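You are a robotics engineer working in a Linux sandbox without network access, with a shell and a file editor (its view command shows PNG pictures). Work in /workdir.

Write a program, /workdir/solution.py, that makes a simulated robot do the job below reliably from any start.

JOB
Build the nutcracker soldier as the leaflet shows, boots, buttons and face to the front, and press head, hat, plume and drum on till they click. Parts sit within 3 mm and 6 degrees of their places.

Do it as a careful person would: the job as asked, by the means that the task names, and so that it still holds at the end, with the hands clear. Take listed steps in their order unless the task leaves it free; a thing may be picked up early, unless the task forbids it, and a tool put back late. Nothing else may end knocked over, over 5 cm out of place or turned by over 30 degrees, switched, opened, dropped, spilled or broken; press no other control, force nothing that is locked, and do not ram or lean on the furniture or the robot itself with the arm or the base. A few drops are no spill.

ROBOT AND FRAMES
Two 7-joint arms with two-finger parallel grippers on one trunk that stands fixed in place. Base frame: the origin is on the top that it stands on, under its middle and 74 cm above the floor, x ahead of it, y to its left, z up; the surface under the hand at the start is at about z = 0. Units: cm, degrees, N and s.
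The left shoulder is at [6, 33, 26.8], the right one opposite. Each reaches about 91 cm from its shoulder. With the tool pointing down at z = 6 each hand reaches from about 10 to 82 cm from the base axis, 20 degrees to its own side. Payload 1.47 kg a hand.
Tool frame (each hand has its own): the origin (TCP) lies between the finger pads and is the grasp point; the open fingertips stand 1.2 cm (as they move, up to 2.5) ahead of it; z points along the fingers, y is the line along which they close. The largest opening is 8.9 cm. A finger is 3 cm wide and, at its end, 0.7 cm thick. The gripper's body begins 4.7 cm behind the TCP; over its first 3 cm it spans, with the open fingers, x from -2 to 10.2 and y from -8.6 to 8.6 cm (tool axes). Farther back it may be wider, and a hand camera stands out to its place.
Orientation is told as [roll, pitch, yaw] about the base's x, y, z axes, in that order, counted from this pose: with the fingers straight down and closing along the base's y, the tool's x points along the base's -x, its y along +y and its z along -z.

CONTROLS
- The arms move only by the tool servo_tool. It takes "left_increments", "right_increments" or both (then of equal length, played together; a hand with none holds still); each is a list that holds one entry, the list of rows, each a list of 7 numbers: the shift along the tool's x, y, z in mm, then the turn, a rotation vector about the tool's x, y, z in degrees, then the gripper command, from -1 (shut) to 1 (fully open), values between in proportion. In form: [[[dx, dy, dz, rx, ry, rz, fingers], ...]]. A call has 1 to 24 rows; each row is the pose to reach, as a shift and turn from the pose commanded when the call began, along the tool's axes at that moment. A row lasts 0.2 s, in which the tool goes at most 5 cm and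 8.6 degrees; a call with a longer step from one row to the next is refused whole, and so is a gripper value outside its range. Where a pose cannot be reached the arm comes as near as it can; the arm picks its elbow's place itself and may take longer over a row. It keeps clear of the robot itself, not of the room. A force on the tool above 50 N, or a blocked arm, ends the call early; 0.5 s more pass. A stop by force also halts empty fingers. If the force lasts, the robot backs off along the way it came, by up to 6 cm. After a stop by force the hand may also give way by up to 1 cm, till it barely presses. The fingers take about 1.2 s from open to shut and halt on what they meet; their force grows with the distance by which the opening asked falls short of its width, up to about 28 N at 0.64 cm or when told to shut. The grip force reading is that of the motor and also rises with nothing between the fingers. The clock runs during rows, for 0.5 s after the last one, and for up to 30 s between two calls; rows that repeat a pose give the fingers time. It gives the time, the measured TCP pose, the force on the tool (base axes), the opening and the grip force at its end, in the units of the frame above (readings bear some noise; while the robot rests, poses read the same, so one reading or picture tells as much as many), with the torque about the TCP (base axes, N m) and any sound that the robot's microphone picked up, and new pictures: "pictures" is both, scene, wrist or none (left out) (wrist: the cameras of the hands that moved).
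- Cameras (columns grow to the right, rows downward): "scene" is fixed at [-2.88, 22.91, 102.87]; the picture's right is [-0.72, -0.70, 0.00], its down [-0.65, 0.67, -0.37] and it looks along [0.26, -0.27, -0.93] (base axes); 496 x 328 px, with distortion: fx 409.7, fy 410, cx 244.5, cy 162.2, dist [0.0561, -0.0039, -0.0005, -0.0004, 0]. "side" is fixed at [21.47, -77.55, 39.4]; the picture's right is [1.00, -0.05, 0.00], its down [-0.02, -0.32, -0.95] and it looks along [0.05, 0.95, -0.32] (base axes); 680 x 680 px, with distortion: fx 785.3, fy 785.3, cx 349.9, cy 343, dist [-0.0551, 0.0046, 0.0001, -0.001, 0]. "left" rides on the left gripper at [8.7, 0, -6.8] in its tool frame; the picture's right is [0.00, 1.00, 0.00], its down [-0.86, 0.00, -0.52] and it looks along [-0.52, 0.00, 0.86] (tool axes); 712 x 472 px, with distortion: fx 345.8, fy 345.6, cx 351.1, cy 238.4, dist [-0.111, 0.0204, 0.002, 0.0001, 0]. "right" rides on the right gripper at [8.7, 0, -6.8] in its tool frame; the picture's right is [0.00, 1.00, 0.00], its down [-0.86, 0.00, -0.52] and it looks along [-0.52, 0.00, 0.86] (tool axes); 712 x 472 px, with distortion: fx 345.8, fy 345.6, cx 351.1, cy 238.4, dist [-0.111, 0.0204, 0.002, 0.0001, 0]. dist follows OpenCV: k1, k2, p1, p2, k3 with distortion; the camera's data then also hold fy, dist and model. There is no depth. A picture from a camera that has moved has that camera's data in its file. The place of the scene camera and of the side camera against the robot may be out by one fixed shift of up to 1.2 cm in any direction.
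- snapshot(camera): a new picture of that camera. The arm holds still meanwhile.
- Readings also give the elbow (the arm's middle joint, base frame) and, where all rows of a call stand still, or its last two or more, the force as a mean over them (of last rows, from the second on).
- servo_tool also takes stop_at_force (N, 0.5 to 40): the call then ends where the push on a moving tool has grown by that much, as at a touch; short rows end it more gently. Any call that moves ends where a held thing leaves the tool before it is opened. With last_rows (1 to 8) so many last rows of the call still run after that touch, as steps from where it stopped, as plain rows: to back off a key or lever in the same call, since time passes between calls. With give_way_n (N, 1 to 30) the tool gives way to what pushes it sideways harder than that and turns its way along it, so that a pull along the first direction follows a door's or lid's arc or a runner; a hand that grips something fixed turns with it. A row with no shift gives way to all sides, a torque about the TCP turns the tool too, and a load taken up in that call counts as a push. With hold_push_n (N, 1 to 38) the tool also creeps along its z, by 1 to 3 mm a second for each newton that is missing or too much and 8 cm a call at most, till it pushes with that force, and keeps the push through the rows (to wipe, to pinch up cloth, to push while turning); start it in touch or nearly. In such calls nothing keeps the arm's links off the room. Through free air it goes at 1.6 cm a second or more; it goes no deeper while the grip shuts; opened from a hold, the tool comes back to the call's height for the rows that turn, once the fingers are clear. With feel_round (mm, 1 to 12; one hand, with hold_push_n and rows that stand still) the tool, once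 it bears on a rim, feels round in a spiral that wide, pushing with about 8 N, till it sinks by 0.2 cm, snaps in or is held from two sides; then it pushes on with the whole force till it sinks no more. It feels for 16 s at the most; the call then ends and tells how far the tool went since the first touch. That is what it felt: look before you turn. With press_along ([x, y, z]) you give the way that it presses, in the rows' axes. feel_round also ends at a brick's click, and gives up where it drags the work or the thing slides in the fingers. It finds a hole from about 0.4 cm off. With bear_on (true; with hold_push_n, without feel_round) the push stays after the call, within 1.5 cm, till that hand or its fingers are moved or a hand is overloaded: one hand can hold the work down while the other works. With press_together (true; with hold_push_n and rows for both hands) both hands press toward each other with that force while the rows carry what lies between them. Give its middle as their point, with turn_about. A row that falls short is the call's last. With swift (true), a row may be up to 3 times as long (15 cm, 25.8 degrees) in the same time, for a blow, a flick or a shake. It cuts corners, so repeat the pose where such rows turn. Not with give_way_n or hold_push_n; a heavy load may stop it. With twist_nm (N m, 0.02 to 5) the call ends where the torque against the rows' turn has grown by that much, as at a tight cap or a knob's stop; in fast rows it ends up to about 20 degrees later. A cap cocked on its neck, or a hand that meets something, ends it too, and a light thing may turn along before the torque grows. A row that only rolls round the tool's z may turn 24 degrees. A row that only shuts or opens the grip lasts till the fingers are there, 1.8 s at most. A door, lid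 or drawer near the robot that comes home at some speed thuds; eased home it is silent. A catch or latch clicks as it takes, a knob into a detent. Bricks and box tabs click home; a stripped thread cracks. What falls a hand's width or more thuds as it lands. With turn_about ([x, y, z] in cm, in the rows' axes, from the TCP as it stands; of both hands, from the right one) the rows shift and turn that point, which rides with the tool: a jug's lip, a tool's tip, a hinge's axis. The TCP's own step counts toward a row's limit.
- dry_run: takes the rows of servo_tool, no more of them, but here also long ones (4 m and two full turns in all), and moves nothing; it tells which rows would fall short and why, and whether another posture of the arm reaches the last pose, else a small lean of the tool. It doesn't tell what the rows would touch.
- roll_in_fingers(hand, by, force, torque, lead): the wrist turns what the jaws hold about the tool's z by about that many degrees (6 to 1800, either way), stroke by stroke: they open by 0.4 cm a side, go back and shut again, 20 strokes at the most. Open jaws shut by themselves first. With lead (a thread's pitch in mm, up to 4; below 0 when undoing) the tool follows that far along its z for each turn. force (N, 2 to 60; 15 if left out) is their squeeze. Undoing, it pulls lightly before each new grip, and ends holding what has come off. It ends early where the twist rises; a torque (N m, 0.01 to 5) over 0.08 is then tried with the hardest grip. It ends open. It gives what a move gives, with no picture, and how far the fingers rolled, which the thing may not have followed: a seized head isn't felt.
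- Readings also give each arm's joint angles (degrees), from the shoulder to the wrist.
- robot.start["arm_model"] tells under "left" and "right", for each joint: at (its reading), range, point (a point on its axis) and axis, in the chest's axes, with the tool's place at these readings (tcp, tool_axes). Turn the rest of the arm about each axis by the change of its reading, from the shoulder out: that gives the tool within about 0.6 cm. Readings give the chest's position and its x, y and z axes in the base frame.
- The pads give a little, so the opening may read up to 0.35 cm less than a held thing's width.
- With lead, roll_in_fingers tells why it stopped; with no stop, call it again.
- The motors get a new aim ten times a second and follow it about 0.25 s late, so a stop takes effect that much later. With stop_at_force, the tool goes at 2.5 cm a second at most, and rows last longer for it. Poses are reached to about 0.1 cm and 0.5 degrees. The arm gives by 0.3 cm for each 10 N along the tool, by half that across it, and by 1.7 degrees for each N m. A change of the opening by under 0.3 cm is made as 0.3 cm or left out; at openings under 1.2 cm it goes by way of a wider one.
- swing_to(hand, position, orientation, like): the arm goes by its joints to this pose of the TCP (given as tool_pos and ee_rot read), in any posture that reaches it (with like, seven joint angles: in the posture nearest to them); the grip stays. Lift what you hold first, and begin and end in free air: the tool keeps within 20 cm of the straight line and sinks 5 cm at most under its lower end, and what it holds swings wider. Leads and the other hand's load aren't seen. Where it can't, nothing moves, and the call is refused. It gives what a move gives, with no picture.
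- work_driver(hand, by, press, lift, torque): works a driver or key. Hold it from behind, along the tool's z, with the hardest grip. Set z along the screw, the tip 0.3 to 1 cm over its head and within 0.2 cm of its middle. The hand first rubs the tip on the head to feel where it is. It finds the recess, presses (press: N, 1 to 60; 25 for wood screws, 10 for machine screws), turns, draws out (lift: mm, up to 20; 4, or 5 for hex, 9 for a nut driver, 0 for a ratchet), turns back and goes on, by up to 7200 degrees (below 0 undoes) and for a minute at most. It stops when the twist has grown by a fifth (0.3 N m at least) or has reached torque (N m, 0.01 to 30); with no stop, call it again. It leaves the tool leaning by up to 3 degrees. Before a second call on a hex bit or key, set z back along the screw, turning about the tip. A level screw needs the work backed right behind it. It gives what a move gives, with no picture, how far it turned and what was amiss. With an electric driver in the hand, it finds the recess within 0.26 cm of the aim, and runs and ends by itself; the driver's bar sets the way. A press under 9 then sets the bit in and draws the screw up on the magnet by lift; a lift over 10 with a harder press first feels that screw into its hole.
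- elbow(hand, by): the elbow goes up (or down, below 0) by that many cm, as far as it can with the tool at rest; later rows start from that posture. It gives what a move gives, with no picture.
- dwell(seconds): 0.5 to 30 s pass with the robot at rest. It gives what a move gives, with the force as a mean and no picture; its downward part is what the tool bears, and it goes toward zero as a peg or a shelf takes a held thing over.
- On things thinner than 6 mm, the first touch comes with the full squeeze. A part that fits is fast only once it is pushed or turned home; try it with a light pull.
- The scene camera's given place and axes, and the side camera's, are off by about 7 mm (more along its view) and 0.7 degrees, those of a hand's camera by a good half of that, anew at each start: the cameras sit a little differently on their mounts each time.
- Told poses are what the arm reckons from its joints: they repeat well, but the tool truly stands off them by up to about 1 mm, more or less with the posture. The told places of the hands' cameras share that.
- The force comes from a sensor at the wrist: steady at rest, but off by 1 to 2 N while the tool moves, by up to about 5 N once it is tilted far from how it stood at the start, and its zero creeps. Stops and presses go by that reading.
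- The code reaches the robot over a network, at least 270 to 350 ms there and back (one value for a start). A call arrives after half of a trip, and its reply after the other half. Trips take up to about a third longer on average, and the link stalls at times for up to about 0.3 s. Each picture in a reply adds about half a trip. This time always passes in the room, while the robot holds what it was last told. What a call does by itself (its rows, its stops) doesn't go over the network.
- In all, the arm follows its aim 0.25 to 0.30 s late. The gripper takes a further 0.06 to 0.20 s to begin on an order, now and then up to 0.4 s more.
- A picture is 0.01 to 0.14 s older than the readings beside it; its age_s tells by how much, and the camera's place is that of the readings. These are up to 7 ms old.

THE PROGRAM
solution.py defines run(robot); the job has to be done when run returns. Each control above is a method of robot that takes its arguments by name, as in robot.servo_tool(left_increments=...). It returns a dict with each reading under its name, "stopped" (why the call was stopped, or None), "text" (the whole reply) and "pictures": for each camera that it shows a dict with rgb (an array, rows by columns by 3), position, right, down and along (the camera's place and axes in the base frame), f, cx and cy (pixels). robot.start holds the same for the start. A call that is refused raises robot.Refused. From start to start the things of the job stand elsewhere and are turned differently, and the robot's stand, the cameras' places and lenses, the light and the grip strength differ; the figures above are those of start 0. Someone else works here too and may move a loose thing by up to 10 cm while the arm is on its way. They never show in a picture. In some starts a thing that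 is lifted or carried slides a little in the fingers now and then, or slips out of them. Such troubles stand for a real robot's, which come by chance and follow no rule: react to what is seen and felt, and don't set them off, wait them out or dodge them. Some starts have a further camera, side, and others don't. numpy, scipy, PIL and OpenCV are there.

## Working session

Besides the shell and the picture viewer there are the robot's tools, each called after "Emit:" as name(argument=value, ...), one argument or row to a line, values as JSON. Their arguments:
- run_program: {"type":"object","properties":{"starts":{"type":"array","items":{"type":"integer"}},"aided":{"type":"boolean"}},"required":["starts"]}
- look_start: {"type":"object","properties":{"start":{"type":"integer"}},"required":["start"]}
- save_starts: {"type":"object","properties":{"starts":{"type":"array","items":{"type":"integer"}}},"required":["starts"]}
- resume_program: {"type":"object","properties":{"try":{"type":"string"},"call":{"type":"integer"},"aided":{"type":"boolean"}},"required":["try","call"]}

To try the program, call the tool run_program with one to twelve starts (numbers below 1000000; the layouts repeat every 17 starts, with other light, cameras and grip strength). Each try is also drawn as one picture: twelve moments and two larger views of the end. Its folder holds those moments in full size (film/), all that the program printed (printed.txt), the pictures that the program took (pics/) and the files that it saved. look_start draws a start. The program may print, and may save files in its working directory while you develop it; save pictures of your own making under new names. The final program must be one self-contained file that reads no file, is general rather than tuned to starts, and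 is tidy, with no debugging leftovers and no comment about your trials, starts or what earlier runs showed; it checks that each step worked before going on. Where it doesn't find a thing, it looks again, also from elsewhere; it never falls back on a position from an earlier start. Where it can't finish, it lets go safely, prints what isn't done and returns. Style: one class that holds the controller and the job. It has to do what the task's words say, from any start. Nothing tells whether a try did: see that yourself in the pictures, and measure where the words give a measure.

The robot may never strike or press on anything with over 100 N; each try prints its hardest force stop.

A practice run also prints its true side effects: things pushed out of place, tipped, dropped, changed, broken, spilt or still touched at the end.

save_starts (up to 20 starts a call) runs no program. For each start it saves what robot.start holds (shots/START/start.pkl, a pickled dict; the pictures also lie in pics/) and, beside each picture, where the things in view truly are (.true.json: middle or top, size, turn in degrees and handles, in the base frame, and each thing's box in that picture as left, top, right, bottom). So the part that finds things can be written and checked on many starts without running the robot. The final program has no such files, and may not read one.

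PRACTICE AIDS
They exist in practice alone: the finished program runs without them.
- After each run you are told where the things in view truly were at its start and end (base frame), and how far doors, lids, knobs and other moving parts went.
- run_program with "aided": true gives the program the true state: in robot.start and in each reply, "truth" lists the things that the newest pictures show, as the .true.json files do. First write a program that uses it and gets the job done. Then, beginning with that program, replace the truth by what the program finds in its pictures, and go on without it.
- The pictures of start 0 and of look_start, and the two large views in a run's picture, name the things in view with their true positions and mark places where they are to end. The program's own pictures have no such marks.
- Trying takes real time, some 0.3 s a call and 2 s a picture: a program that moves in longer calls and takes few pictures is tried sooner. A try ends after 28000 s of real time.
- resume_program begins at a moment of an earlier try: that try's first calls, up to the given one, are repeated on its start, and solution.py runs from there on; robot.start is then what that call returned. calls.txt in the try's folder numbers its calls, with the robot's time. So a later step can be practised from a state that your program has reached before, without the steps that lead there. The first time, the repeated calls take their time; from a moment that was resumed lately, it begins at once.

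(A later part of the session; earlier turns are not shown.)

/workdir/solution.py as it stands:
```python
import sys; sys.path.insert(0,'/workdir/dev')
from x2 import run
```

Emit:
run_program(
  starts=[9,2,4,14,15,16,0,3],
  aided=true,
)

```text
start 9: the program ran to its end; ended at 141 s after 36 calls; force stops 0; side effects: none; picture: runs/013_start9/film.png
truly, at the start (base frame, cm): nutcracker plinth middle [37.0, 6.9, 1.6], turned 22.0 degrees; booted leg middle [45.8, 37.7, 1.1], turned 26.0 degrees; booted leg middle [43.7, 35.9, 4.8], turned -116.0 degrees; soldier coat middle [16.5, 0.2, 3.9], turned -53.0 degrees; soldier arm middle [20.3, 21.2, 3.7], turned 20.0 degrees; soldier arm middle [33.3, 18.8, 3.7], turned -90.0 degrees; gilt staff middle [36.0, 28.8, 8.3], turned -87.0 degrees; soldier head middle [19.0, -15.4, 1.9], turned -175.0 degrees; soldier hat middle [42.7, -8.6, 1.9], turned -5.0 degrees; hat plume middle [35.5, 34.7, 3.2], turned -87.0 degrees; toy drum middle [43.9, -14.9, 1.4], turned -93.0 degrees; nutcracker leaflet middle [60.1, 8.9, 13.3], turned -91.0 degrees; drying rack middle [28.6, 31.3, 1.2], turned -87.0 degrees; art brush middle [39.0, 58.2, 12.6], turned -72.0 degrees; art brush middle [40.0, 58.8, 12.6], turned -40.0 degrees; wood stain tin middle [36.5, -39.0, 5.9], turned -105.0 degrees
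truly, at the end (base frame, cm): nutcracker plinth middle [28.6, 4.6, 1.6], turned 22.0 degrees; booted leg middle [45.8, 37.7, 1.1], turned 26.0 degrees; booted leg middle [43.7, 35.9, 4.8], turned -116.0 degrees; soldier coat middle [16.5, 0.2, 3.9], turned -53.0 degrees; soldier arm middle [20.3, 21.2, 3.7], turned 20.0 degrees; soldier arm middle [33.3, 18.8, 3.7], turned -90.0 degrees; gilt staff middle [36.0, 28.8, 8.3], turned -87.0 degrees; soldier head middle [19.0, -15.4, 1.9], turned -175.0 degrees; soldier hat middle [42.7, -8.6, 1.9], turned -5.0 degrees; hat plume middle [35.5, 34.7, 3.2], turned -87.0 degrees; toy drum middle [43.9, -14.9, 1.4], turned -93.0 degrees; nutcracker leaflet middle [60.1, 8.9, 13.3], turned -91.0 degrees; drying rack middle [28.6, 31.3, 1.2], turned -87.0 degrees
real 129 cpu 15 mem 200

start 2: the program ran to its end; ended at 141 s after 36 calls; force stops 0; side effects: none; picture: runs/013_start2/film.png
truly, at the start (base frame, cm): nutcracker plinth middle [29.4, 5.1, 1.6], turned -149.0 degrees; booted leg middle [26.0, 45.7, 1.1], turned -149.0 degrees; booted leg middle [41.8, 41.3, 4.8], turned 42.0 degrees; soldier coat middle [23.9, -10.2, 3.9], turned -62.0 degrees; soldier arm middle [31.9, 18.0, 3.7], turned 148.0 degrees; soldier arm middle [37.7, 17.7, 3.7], turned 126.0 degrees; gilt staff middle [36.4, 28.6, 8.3], turned -82.0 degrees; soldier head middle [19.0, -18.7, 1.9], turned 132.0 degrees; soldier hat middle [34.8, -7.4, 1.9], turned -107.0 degrees; hat plume middle [35.4, 34.4, 3.2], turned -82.0 degrees; toy drum middle [39.5, -19.7, 1.4], turned -129.0 degrees; art brush middle [39.0, 58.2, 12.6], turned -72.0 degrees; art brush middle [40.0, 58.8, 12.6], turned -40.0 degrees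; nutcracker leaflet middle [59.4, -0.8, 13.3], turned -87.0 degrees; art brush middle [40.5, 60.5, 12.6], turned 8.0 degrees; drying rack middle [28.9, 30.5, 1.2], turned -82.0 degrees
truly, at the end (base frame, cm): nutcracker plinth middle [29.4, 5.1, 1.6], turned -149.0 degrees; booted leg middle [26.0, 45.7, 1.1], turned -149.0 degrees; booted leg middle [41.8, 41.3, 4.8], turned 42.0 degrees; soldier coat middle [23.9, -10.2, 3.9], turned -62.0 degrees; soldier arm middle [31.9, 18.0, 3.7], turned 148.0 degrees; soldier arm middle [37.7, 17.7, 3.7], turned 126.0 degrees; gilt staff middle [36.4, 28.6, 8.3], turned -82.0 degrees; soldier head middle [19.0, -18.7, 1.9], turned 132.0 degrees; soldier hat middle [34.8, -7.4, 1.9], turned -107.0 degrees; hat plume middle [35.4, 34.4, 3.2], turned -82.0 degrees; toy drum middle [39.5, -19.7, 1.4], turned -129.0 degrees; nutcracker leaflet middle [59.4, -0.8, 13.3], turned -87.0 degrees; drying rack middle [28.9, 30.5, 1.2], turned -82.0 degrees; wood stain tin middle [36.5, -39.0, 5.9], turned -105.0 degrees
real 159 cpu 15 mem 197

start 4: the program ran to its end; ended at 137 s after 36 calls; force stops 0; side effects: none; picture: runs/013_start4/film.png
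truly, at the start (base frame, cm): nutcracker plinth middle [31.6, -3.6, 1.6], turned -79.0 degrees; booted leg middle [26.4, 11.3, 1.0], turned 36.0 degrees; booted leg middle [18.1, -10.6, 4.8], turned -72.0 degrees; soldier coat middle [5.6, -10.5, 3.9], turned 127.0 degrees; soldier arm middle [20.3, 35.3, 3.7], turned 57.0 degrees; soldier arm middle [11.2, 20.7, 3.7], turned -139.0 degrees; gilt staff middle [34.3, 21.2, 8.3], turned -85.0 degrees; soldier head middle [13.4, -21.9, 2.6], turned -58.0 degrees; soldier hat middle [29.8, -16.7, 1.9], turned -145.0 degrees; hat plume middle [33.7, 27.1, 3.2], turned -85.0 degrees; toy drum middle [26.1, -31.9, 1.4], turned -174.0 degrees; nutcracker leaflet middle [52.3, -3.5, 13.3], turned -98.0 degrees; drying rack middle [27.0, 23.5, 1.2], turned -85.0 degrees; art brush middle [34.0, 48.2, 12.6], turned -72.0 degrees; art brush middle [35.0, 48.8, 12.6], turned -40.0 degrees; art brush middle [35.5, 50.5, 12.6], turned 8.0 degrees
truly, at the end (base frame, cm): nutcracker plinth middle [31.6, -3.6, 1.6], turned -79.0 degrees; booted leg middle [26.4, 11.3, 1.0], turned 36.0 degrees; booted leg middle [18.1, -10.6, 4.8], turned -72.0 degrees; soldier coat middle [5.6, -10.5, 3.9], turned 127.0 degrees; soldier arm middle [20.3, 35.3, 3.7], turned 57.0 degrees; soldier arm middle [11.2, 20.7, 3.7], turned -139.0 degrees; gilt staff middle [34.3, 21.2, 8.3], turned -85.0 degrees; soldier head middle [13.4, -21.9, 2.6], turned -58.0 degrees; soldier hat middle [29.8, -16.7, 1.9], turned -145.0 degrees; hat plume middle [33.7, 27.1, 3.2], turned -85.0 degrees; toy drum middle [26.1, -31.9, 1.4], turned -174.0 degrees; nutcracker leaflet middle [52.3, -3.5, 13.3], turned -98.0 degrees; drying rack middle [27.0, 23.5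, 1.2], turned -85.0 degrees
real 156 cpu 15 mem 197

start 14: the program ran to its end; ended at 145 s after 37 calls; force stops 0; side effects: none; picture: runs/013_start14/film.png
truly, at the start (base frame, cm): nutcracker plinth middle [35.3, 14.5, 1.6], turned 93.0 degrees; booted leg middle [53.7, 33.4, 1.1], turned -3.0 degrees; booted leg middle [24.4, 32.6, 4.8], turned 16.0 degrees; soldier coat middle [31.1, -22.8, 3.9], turned -101.0 degrees; soldier arm middle [19.9, 12.3, 3.7], turned -112.0 degrees; soldier arm middle [48.0, 22.3, 3.7], turned 29.0 degrees; gilt staff middle [35.7, 35.7, 8.3], turned -100.0 degrees; soldier head middle [30.7, -11.3, 1.9], turned -165.0 degrees; soldier hat middle [48.0, 4.4, 1.9], turned -155.0 degrees; hat plume middle [36.6, 41.6, 3.2], turned -100.0 degrees; toy drum middle [46.9, -13.6, 1.4], turned -107.0 degrees; art brush middle [44.0, 63.2, 12.6], turned -72.0 degrees; art brush middle [45.0, 63.8, 12.6], turned -40.0 degrees; art brush middle [45.5, 65.5, 12.6], turned 8.0 degrees; art brush middle [44.8, 66.5, 12.5], turned 5.0 degrees; tall glass middle [43.3, 65.1, 7.5], turned -90.0 degrees
truly, at the end (base frame, cm): nutcracker plinth middle [35.3, 14.5, 1.6], turned 93.0 degrees; booted leg middle [53.7, 33.4, 1.1], turned -3.0 degrees; booted leg middle [24.4, 32.6, 4.8], turned 16.0 degrees; soldier coat middle [31.1, -22.8, 3.9], turned -101.0 degrees; soldier arm middle [19.9, 12.3, 3.7], turned -112.0 degrees; soldier arm middle [48.0, 22.3, 3.7], turned 29.0 degrees; gilt staff middle [35.7, 35.7, 8.3], turned -100.0 degrees; soldier head middle [30.7, -11.3, 1.9], turned -165.0 degrees; soldier hat middle [48.0, 4.4, 1.9], turned -155.0 degrees; hat plume middle [36.6, 41.6, 3.2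], turned -100.0 degrees; toy drum middle [46.9, -13.6, 1.4], turned -107.0 degrees; nutcracker leaflet middle [65.4, 10.7, 13.3], turned -90.0 degrees; drying rack middle [29.2, 39.8, 1.2], turned -100.0 degrees
real 164 cpu 15 mem 197

start 15: the program ran to its end; ended at 139 s after 37 calls; force stops 0; side effects: none; picture: runs/013_start15/film.png
truly, at the start (base frame, cm): nutcracker plinth middle [44.2, 13.6, 1.6], turned 70.0 degrees; booted leg middle [15.2, 44.2, 1.1], turned -100.0 degrees; booted leg middle [34.3, 49.0, 4.8], turned 25.0 degrees; soldier coat middle [12.2, -0.4, 3.9], turned 75.0 degrees; soldier arm middle [28.7, 16.2, 3.7], turned 5.0 degrees; soldier arm middle [50.6, 25.9, 3.7], turned 162.0 degrees; gilt staff middle [48.8, 35.8, 8.3], turned -98.0 degrees; soldier head middle [31.1, -12.7, 1.9], turned -13.0 degrees; soldier hat middle [48.2, -4.2, 1.9], turned 110.0 degrees; hat plume middle [49.5, 41.7, 3.2], turned -98.0 degrees; toy drum middle [39.1, -10.7, 1.4], turned -60.0 degrees; nutcracker leaflet middle [65.2, 18.8, 13.3], turned -89.0 degrees; drying rack middle [42.2, 39.7, 1.2], turned -98.0 degrees; art brush middle [44.0, 63.2, 12.6], turned -72.0 degrees; art brush middle [45.0, 63.8, 12.6], turned -40.0 degrees; wood stain tin middle [41.5, -34.0, 5.9], turned -105.0 degrees
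truly, at the end (base frame, cm): nutcracker plinth middle [44.2, 13.6, 1.6], turned 70.0 degrees; booted leg middle [15.2, 44.2, 1.1], turned -100.0 degrees; booted leg middle [34.3, 49.0, 4.8], turned 25.0 degrees; soldier coat middle [12.2, -0.4, 3.9], turned 75.0 degrees; soldier arm middle [28.7, 16.2, 3.7], turned 5.0 degrees; soldier arm middle [50.6, 25.9, 3.7], turned 162.0 degrees; gilt staff middle [48.8, 35.8, 8.3], turned -98.0 degrees; soldier head middle [31.1, -12.7, 1.9], turned -13.0 degrees; soldier hat middle [48.2, -4.2, 1.9], turned 110.0 degrees; hat plume middle [49.5, 41.7, 3.2], turned -98.0 degrees; toy drum middle [39.1, -10.7, 1.4], turned -60.0 degrees; nutcracker leaflet middle [65.2, 18.8, 13.3], turned -89.0 degrees; drying rack middle [42.2, 39.7, 1.2], turned -98.0 degrees
real 136 cpu 14 mem 198

start 16: the program ran to its end; ended at 140 s after 38 calls; force stops 0; side effects: none; picture: runs/013_start16/film.png
truly, at the start (base frame, cm): nutcracker plinth middle [20.3, -2.7, 1.6], turned 157.0 degrees; booted leg middle [19.6, 13.9, 1.0], turned -1.0 degrees; booted leg middle [35.7, 35.7, 1.0], turned 161.0 degrees; soldier coat middle [11.7, 12.1, 3.9], turned -93.0 degrees; soldier arm middle [5.0, 14.3, 3.7], turned -119.0 degrees; soldier arm middle [48.1, 31.7, 3.7], turned 125.0 degrees; gilt staff middle [34.1, 21.1, 8.3], turned -98.0 degrees; soldier head middle [24.5, -14.8, 2.6], turned -125.0 degrees; soldier hat middle [35.3, -10.9, 1.9], turned -75.0 degrees; hat plume middle [34.8, 27.0, 3.2], turned -98.0 degrees; toy drum middle [19.5, -22.2, 1.4], turned -113.0 degrees; nutcracker leaflet middle [52.2, 5.2, 13.3], turned -84.0 degrees; drying rack middle [27.4, 24.9, 1.2], turned -98.0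 degrees; art brush middle [34.0, 53.2, 12.6], turned -72.0 degrees; art brush middle [35.0, 53.8, 12.6], turned -40.0 degrees; art brush middle [35.5, 55.5, 12.6], turned 8.0 degrees
truly, at the end (base frame, cm): nutcracker plinth middle [20.3, -2.7, 1.6], turned 157.0 degrees; booted leg middle [19.6, 13.9, 1.0], turned -1.0 degrees; booted leg middle [35.7, 35.7, 1.0], turned 161.0 degrees; soldier coat middle [11.7, 12.1, 3.9], turned -93.0 degrees; soldier arm middle [5.0, 14.3, 3.7], turned -119.0 degrees; soldier arm middle [48.1, 31.7, 3.7], turned 125.0 degrees; gilt staff middle [34.1, 21.1, 8.3], turned -98.0 degrees; soldier head middle [24.5, -14.8, 2.6], turned -125.0 degrees; soldier hat middle [35.3, -10.9, 1.9], turned -75.0 degrees; hat plume middle [34.8, 27.0, 3.2], turned -98.0 degrees; toy drum middle [19.5, -22.2, 1.4], turned -113.0 degrees; nutcracker leaflet middle [52.2, 5.2, 13.3], turned -84.0 degrees; drying rack middle [27.4, 24.9, 1.2], turned -98.0 degrees; wood stain tin middle [31.5, -44.0, 5.9], turned -105.0 degrees
real 158 cpu 15 mem 197

start 0: the program ran to its end; ended at 138 s after 36 calls; force stops 0; side effects: none; picture: runs/013_start0/film.png
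truly, at the start (base frame, cm): nutcracker plinth middle [27.9, 0.7, 1.6], turned -99.0 degrees; booted leg middle [27.8, 38.4, 1.1], turned 180.0 degrees; booted leg middle [21.4, 11.7, 4.8], turned -87.0 degrees; soldier coat middle [13.2, -0.2, 3.9], turned -19.0 degrees; soldier arm middle [4.2, 7.6, 3.7], turned 60.0 degrees; soldier arm middle [20.4, 35.2, 0.7], turned -81.0 degrees; gilt staff middle [28.7, 19.1, 8.3], turned -90.0 degrees; soldier head middle [18.4, -24.3, 2.6], turned -114.0 degrees; soldier hat middle [13.3, -13.8, 1.9], turned -120.0 degrees; hat plume middle [28.5, 25.0, 3.2], turned -90.0 degrees; toy drum middle [35.1, -27.6, 1.4], turned -72.0 degrees; nutcracker leaflet middle [50.3, 3.5, 13.3], turned -91.0 degrees; art brush middle [29.0, 48.2, 12.6], turned -72.0 degrees; art brush middle [30.0, 48.8, 12.6], turned -40.0 degrees; art brush middle [30.5, 50.5, 12.6], turned 8.0 degrees; drying rack middle [21.5, 22.0, 1.2], turned -90.0 degrees
truly, at the end (base frame, cm): nutcracker plinth middle [27.9, 0.7, 1.6], turned -99.0 degrees; booted leg middle [27.8, 38.4, 1.1], turned 180.0 degrees; booted leg middle [21.4, 11.7, 4.8], turned -87.0 degrees; soldier coat middle [13.2, -0.2, 3.9], turned -19.0 degrees; soldier arm middle [4.2, 7.6, 3.7], turned 60.0 degrees; soldier arm middle [20.4, 35.2, 0.7], turned -81.0 degrees; gilt staff middle [28.7, 19.1, 8.3], turned -90.0 degrees; soldier head middle [18.4, -24.3, 2.6], turned -114.0 degrees; soldier hat middle [13.3, -13.8, 1.9], turned -120.0 degrees; hat plume middle [28.5, 25.0, 3.2], turned -90.0 degrees; toy drum middle [35.1, -27.6, 1.4], turned -72.0 degrees; nutcracker leaflet middle [50.3, 3.5, 13.3], turned -91.0 degrees; drying rack middle [21.5, 22.0, 1.2],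 turned -90.0 degrees
real 129 cpu 14 mem 203

start 3: the program ran to its end; ended at 140 s after 37 calls; force stops 0; side effects: none; picture: runs/013_start3/film.png
truly, at the start (base frame, cm): nutcracker plinth middle [34.3, 11.5, 1.6], turned 119.0 degrees; booted leg middle [45.9, 28.8, 1.1], turned -124.0 degrees; booted leg middle [29.0, 27.7, 4.8], turned 74.0 degrees; soldier coat middle [19.9, -18.1, 3.9], turned -44.0 degrees; soldier arm middle [46.7, 51.1, 3.7], turned 119.0 degrees; soldier arm middle [48.4, 45.0, 3.7], turned -19.0 degrees; gilt staff middle [41.8, 35.6, 8.3], turned -91.0 degrees; soldier head middle [25.2, -5.8, 1.9], turned 70.0 degrees; soldier hat middle [42.6, -3.8, 1.9], turned 138.0 degrees; hat plume middle [41.8, 41.5, 3.2], turned -91.0 degrees; toy drum middle [35.9, -16.7, 1.4], turned 6.0 degrees; art brush middle [44.0, 63.2, 12.6], turned -72.0 degrees; art brush middle [45.0, 63.8, 12.6], turned -40.0 degrees; art brush middle [45.5, 65.5, 12.6], turned 8.0 degrees; art brush middle [44.8, 66.5, 12.5], turned 5.0 degrees; nutcracker leaflet middle [64.1, 15.8, 13.3], turned -90.0 degrees
truly, at the end (base frame, cm): nutcracker plinth middle [34.3, 11.5, 1.6], turned 119.0 degrees; booted leg middle [45.9, 28.8, 1.1], turned -124.0 degrees; booted leg middle [29.0, 27.7, 4.8], turned 74.0 degrees; soldier coat middle [19.9, -18.1, 3.9], turned -44.0 degrees; soldier arm middle [46.7, 51.1, 3.7], turned 119.0 degrees; soldier arm middle [48.4, 45.0, 3.7], turned -19.0 degrees; gilt staff middle [41.8, 35.6, 8.3], turned -91.0 degrees; soldier head middle [25.2, -5.8, 1.9], turned 70.0 degrees; soldier hat middle [42.6, -3.8, 1.9], turned 138.0 degrees; hat plume middle [41.8, 41.5, 3.2], turned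 -91.0 degrees; toy drum middle [35.9, -16.7, 1.4], turned 6.0 degrees; nutcracker leaflet middle [64.1, 15.8, 13.3], turned -90.0 degrees; drying rack middle [34.7, 38.6, 1.2], turned -91.0 degrees
real 130 cpu 14 mem 197
```

```bash
cd /workdir; cp dev/stub.py solution.py; cat solution.py; ls dev runs; wc -l dev/p*.py; cat dev/mk.sh
```

```text
import sys
sys.path.insert(0,'/workdir/dev')
from dev import run
dev:
__pycache__
bak.sh
core.py
dev.py
dims.py
e1.py
e2.py
e3.py
ed.py
ex.py
full.py
lay0.pkl
lay1.pkl
lay10.pkl
lay11.pkl
lay12.pkl
lay13.pkl
lay14.pkl
lay3.pkl
lay5.pkl
lay6.pkl
lay8.pkl
lay9.pkl
lg.py
mem.py
mem2.py
mk.sh
mont.py
notes.txt
o1
o2
p0_head.py
p0b_shapes.py
p1_class.py
p2_motion.py
p3_vision.py
p4_job.py
p5_do.py
resume.txt
rp.py
shapes0.py
stub.py
survey.py
t1.py
t10.py
t11.py
t12.py
t13.py
t14.py
t15.py
t16.py
t17.py
t2.py
t3.py
t4.py
t5.py
t6.py
t7.py
t8.py
t9.py
te.py
tm.py
tour.py
tp.py
tq.py
tq2.py
tq3.py
tr.py
tr2.py
truth.py
tt.py
tv.py
tva.sh
vis0.py
x1.py
x2.py

runs:
002_start13
003_start0
004_start12
005_start16
005_start2
006_start0
006_start1
006_start10
006_start11
006_start12
006_start13
006_start14
006_start3
006_start5
006_start6
006_start8
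006_start9
007_start12
007_start5
008_start12
009_start12
009_start5
010_start12
010_start5
012_start1
012_start11
012_start13
012_start7
012_start9
013_start0
013_start14
013_start15
013_start16
013_start2
013_start3
013_start4
013_start9
   273 dev/p0_head.py
   430 dev/p0b_shapes.py
    18 dev/p1_class.py
   395 dev/p2_motion.py
   269 dev/p3_vision.py
   314 dev/p4_job.py
   311 dev/p5_do.py
  2010 total
cd /workdir/dev; cat p0_head.py p0b_shapes.py p1_class.py p2_motion.py p3_vision.py p4_job.py p5_do.py > core.py
```

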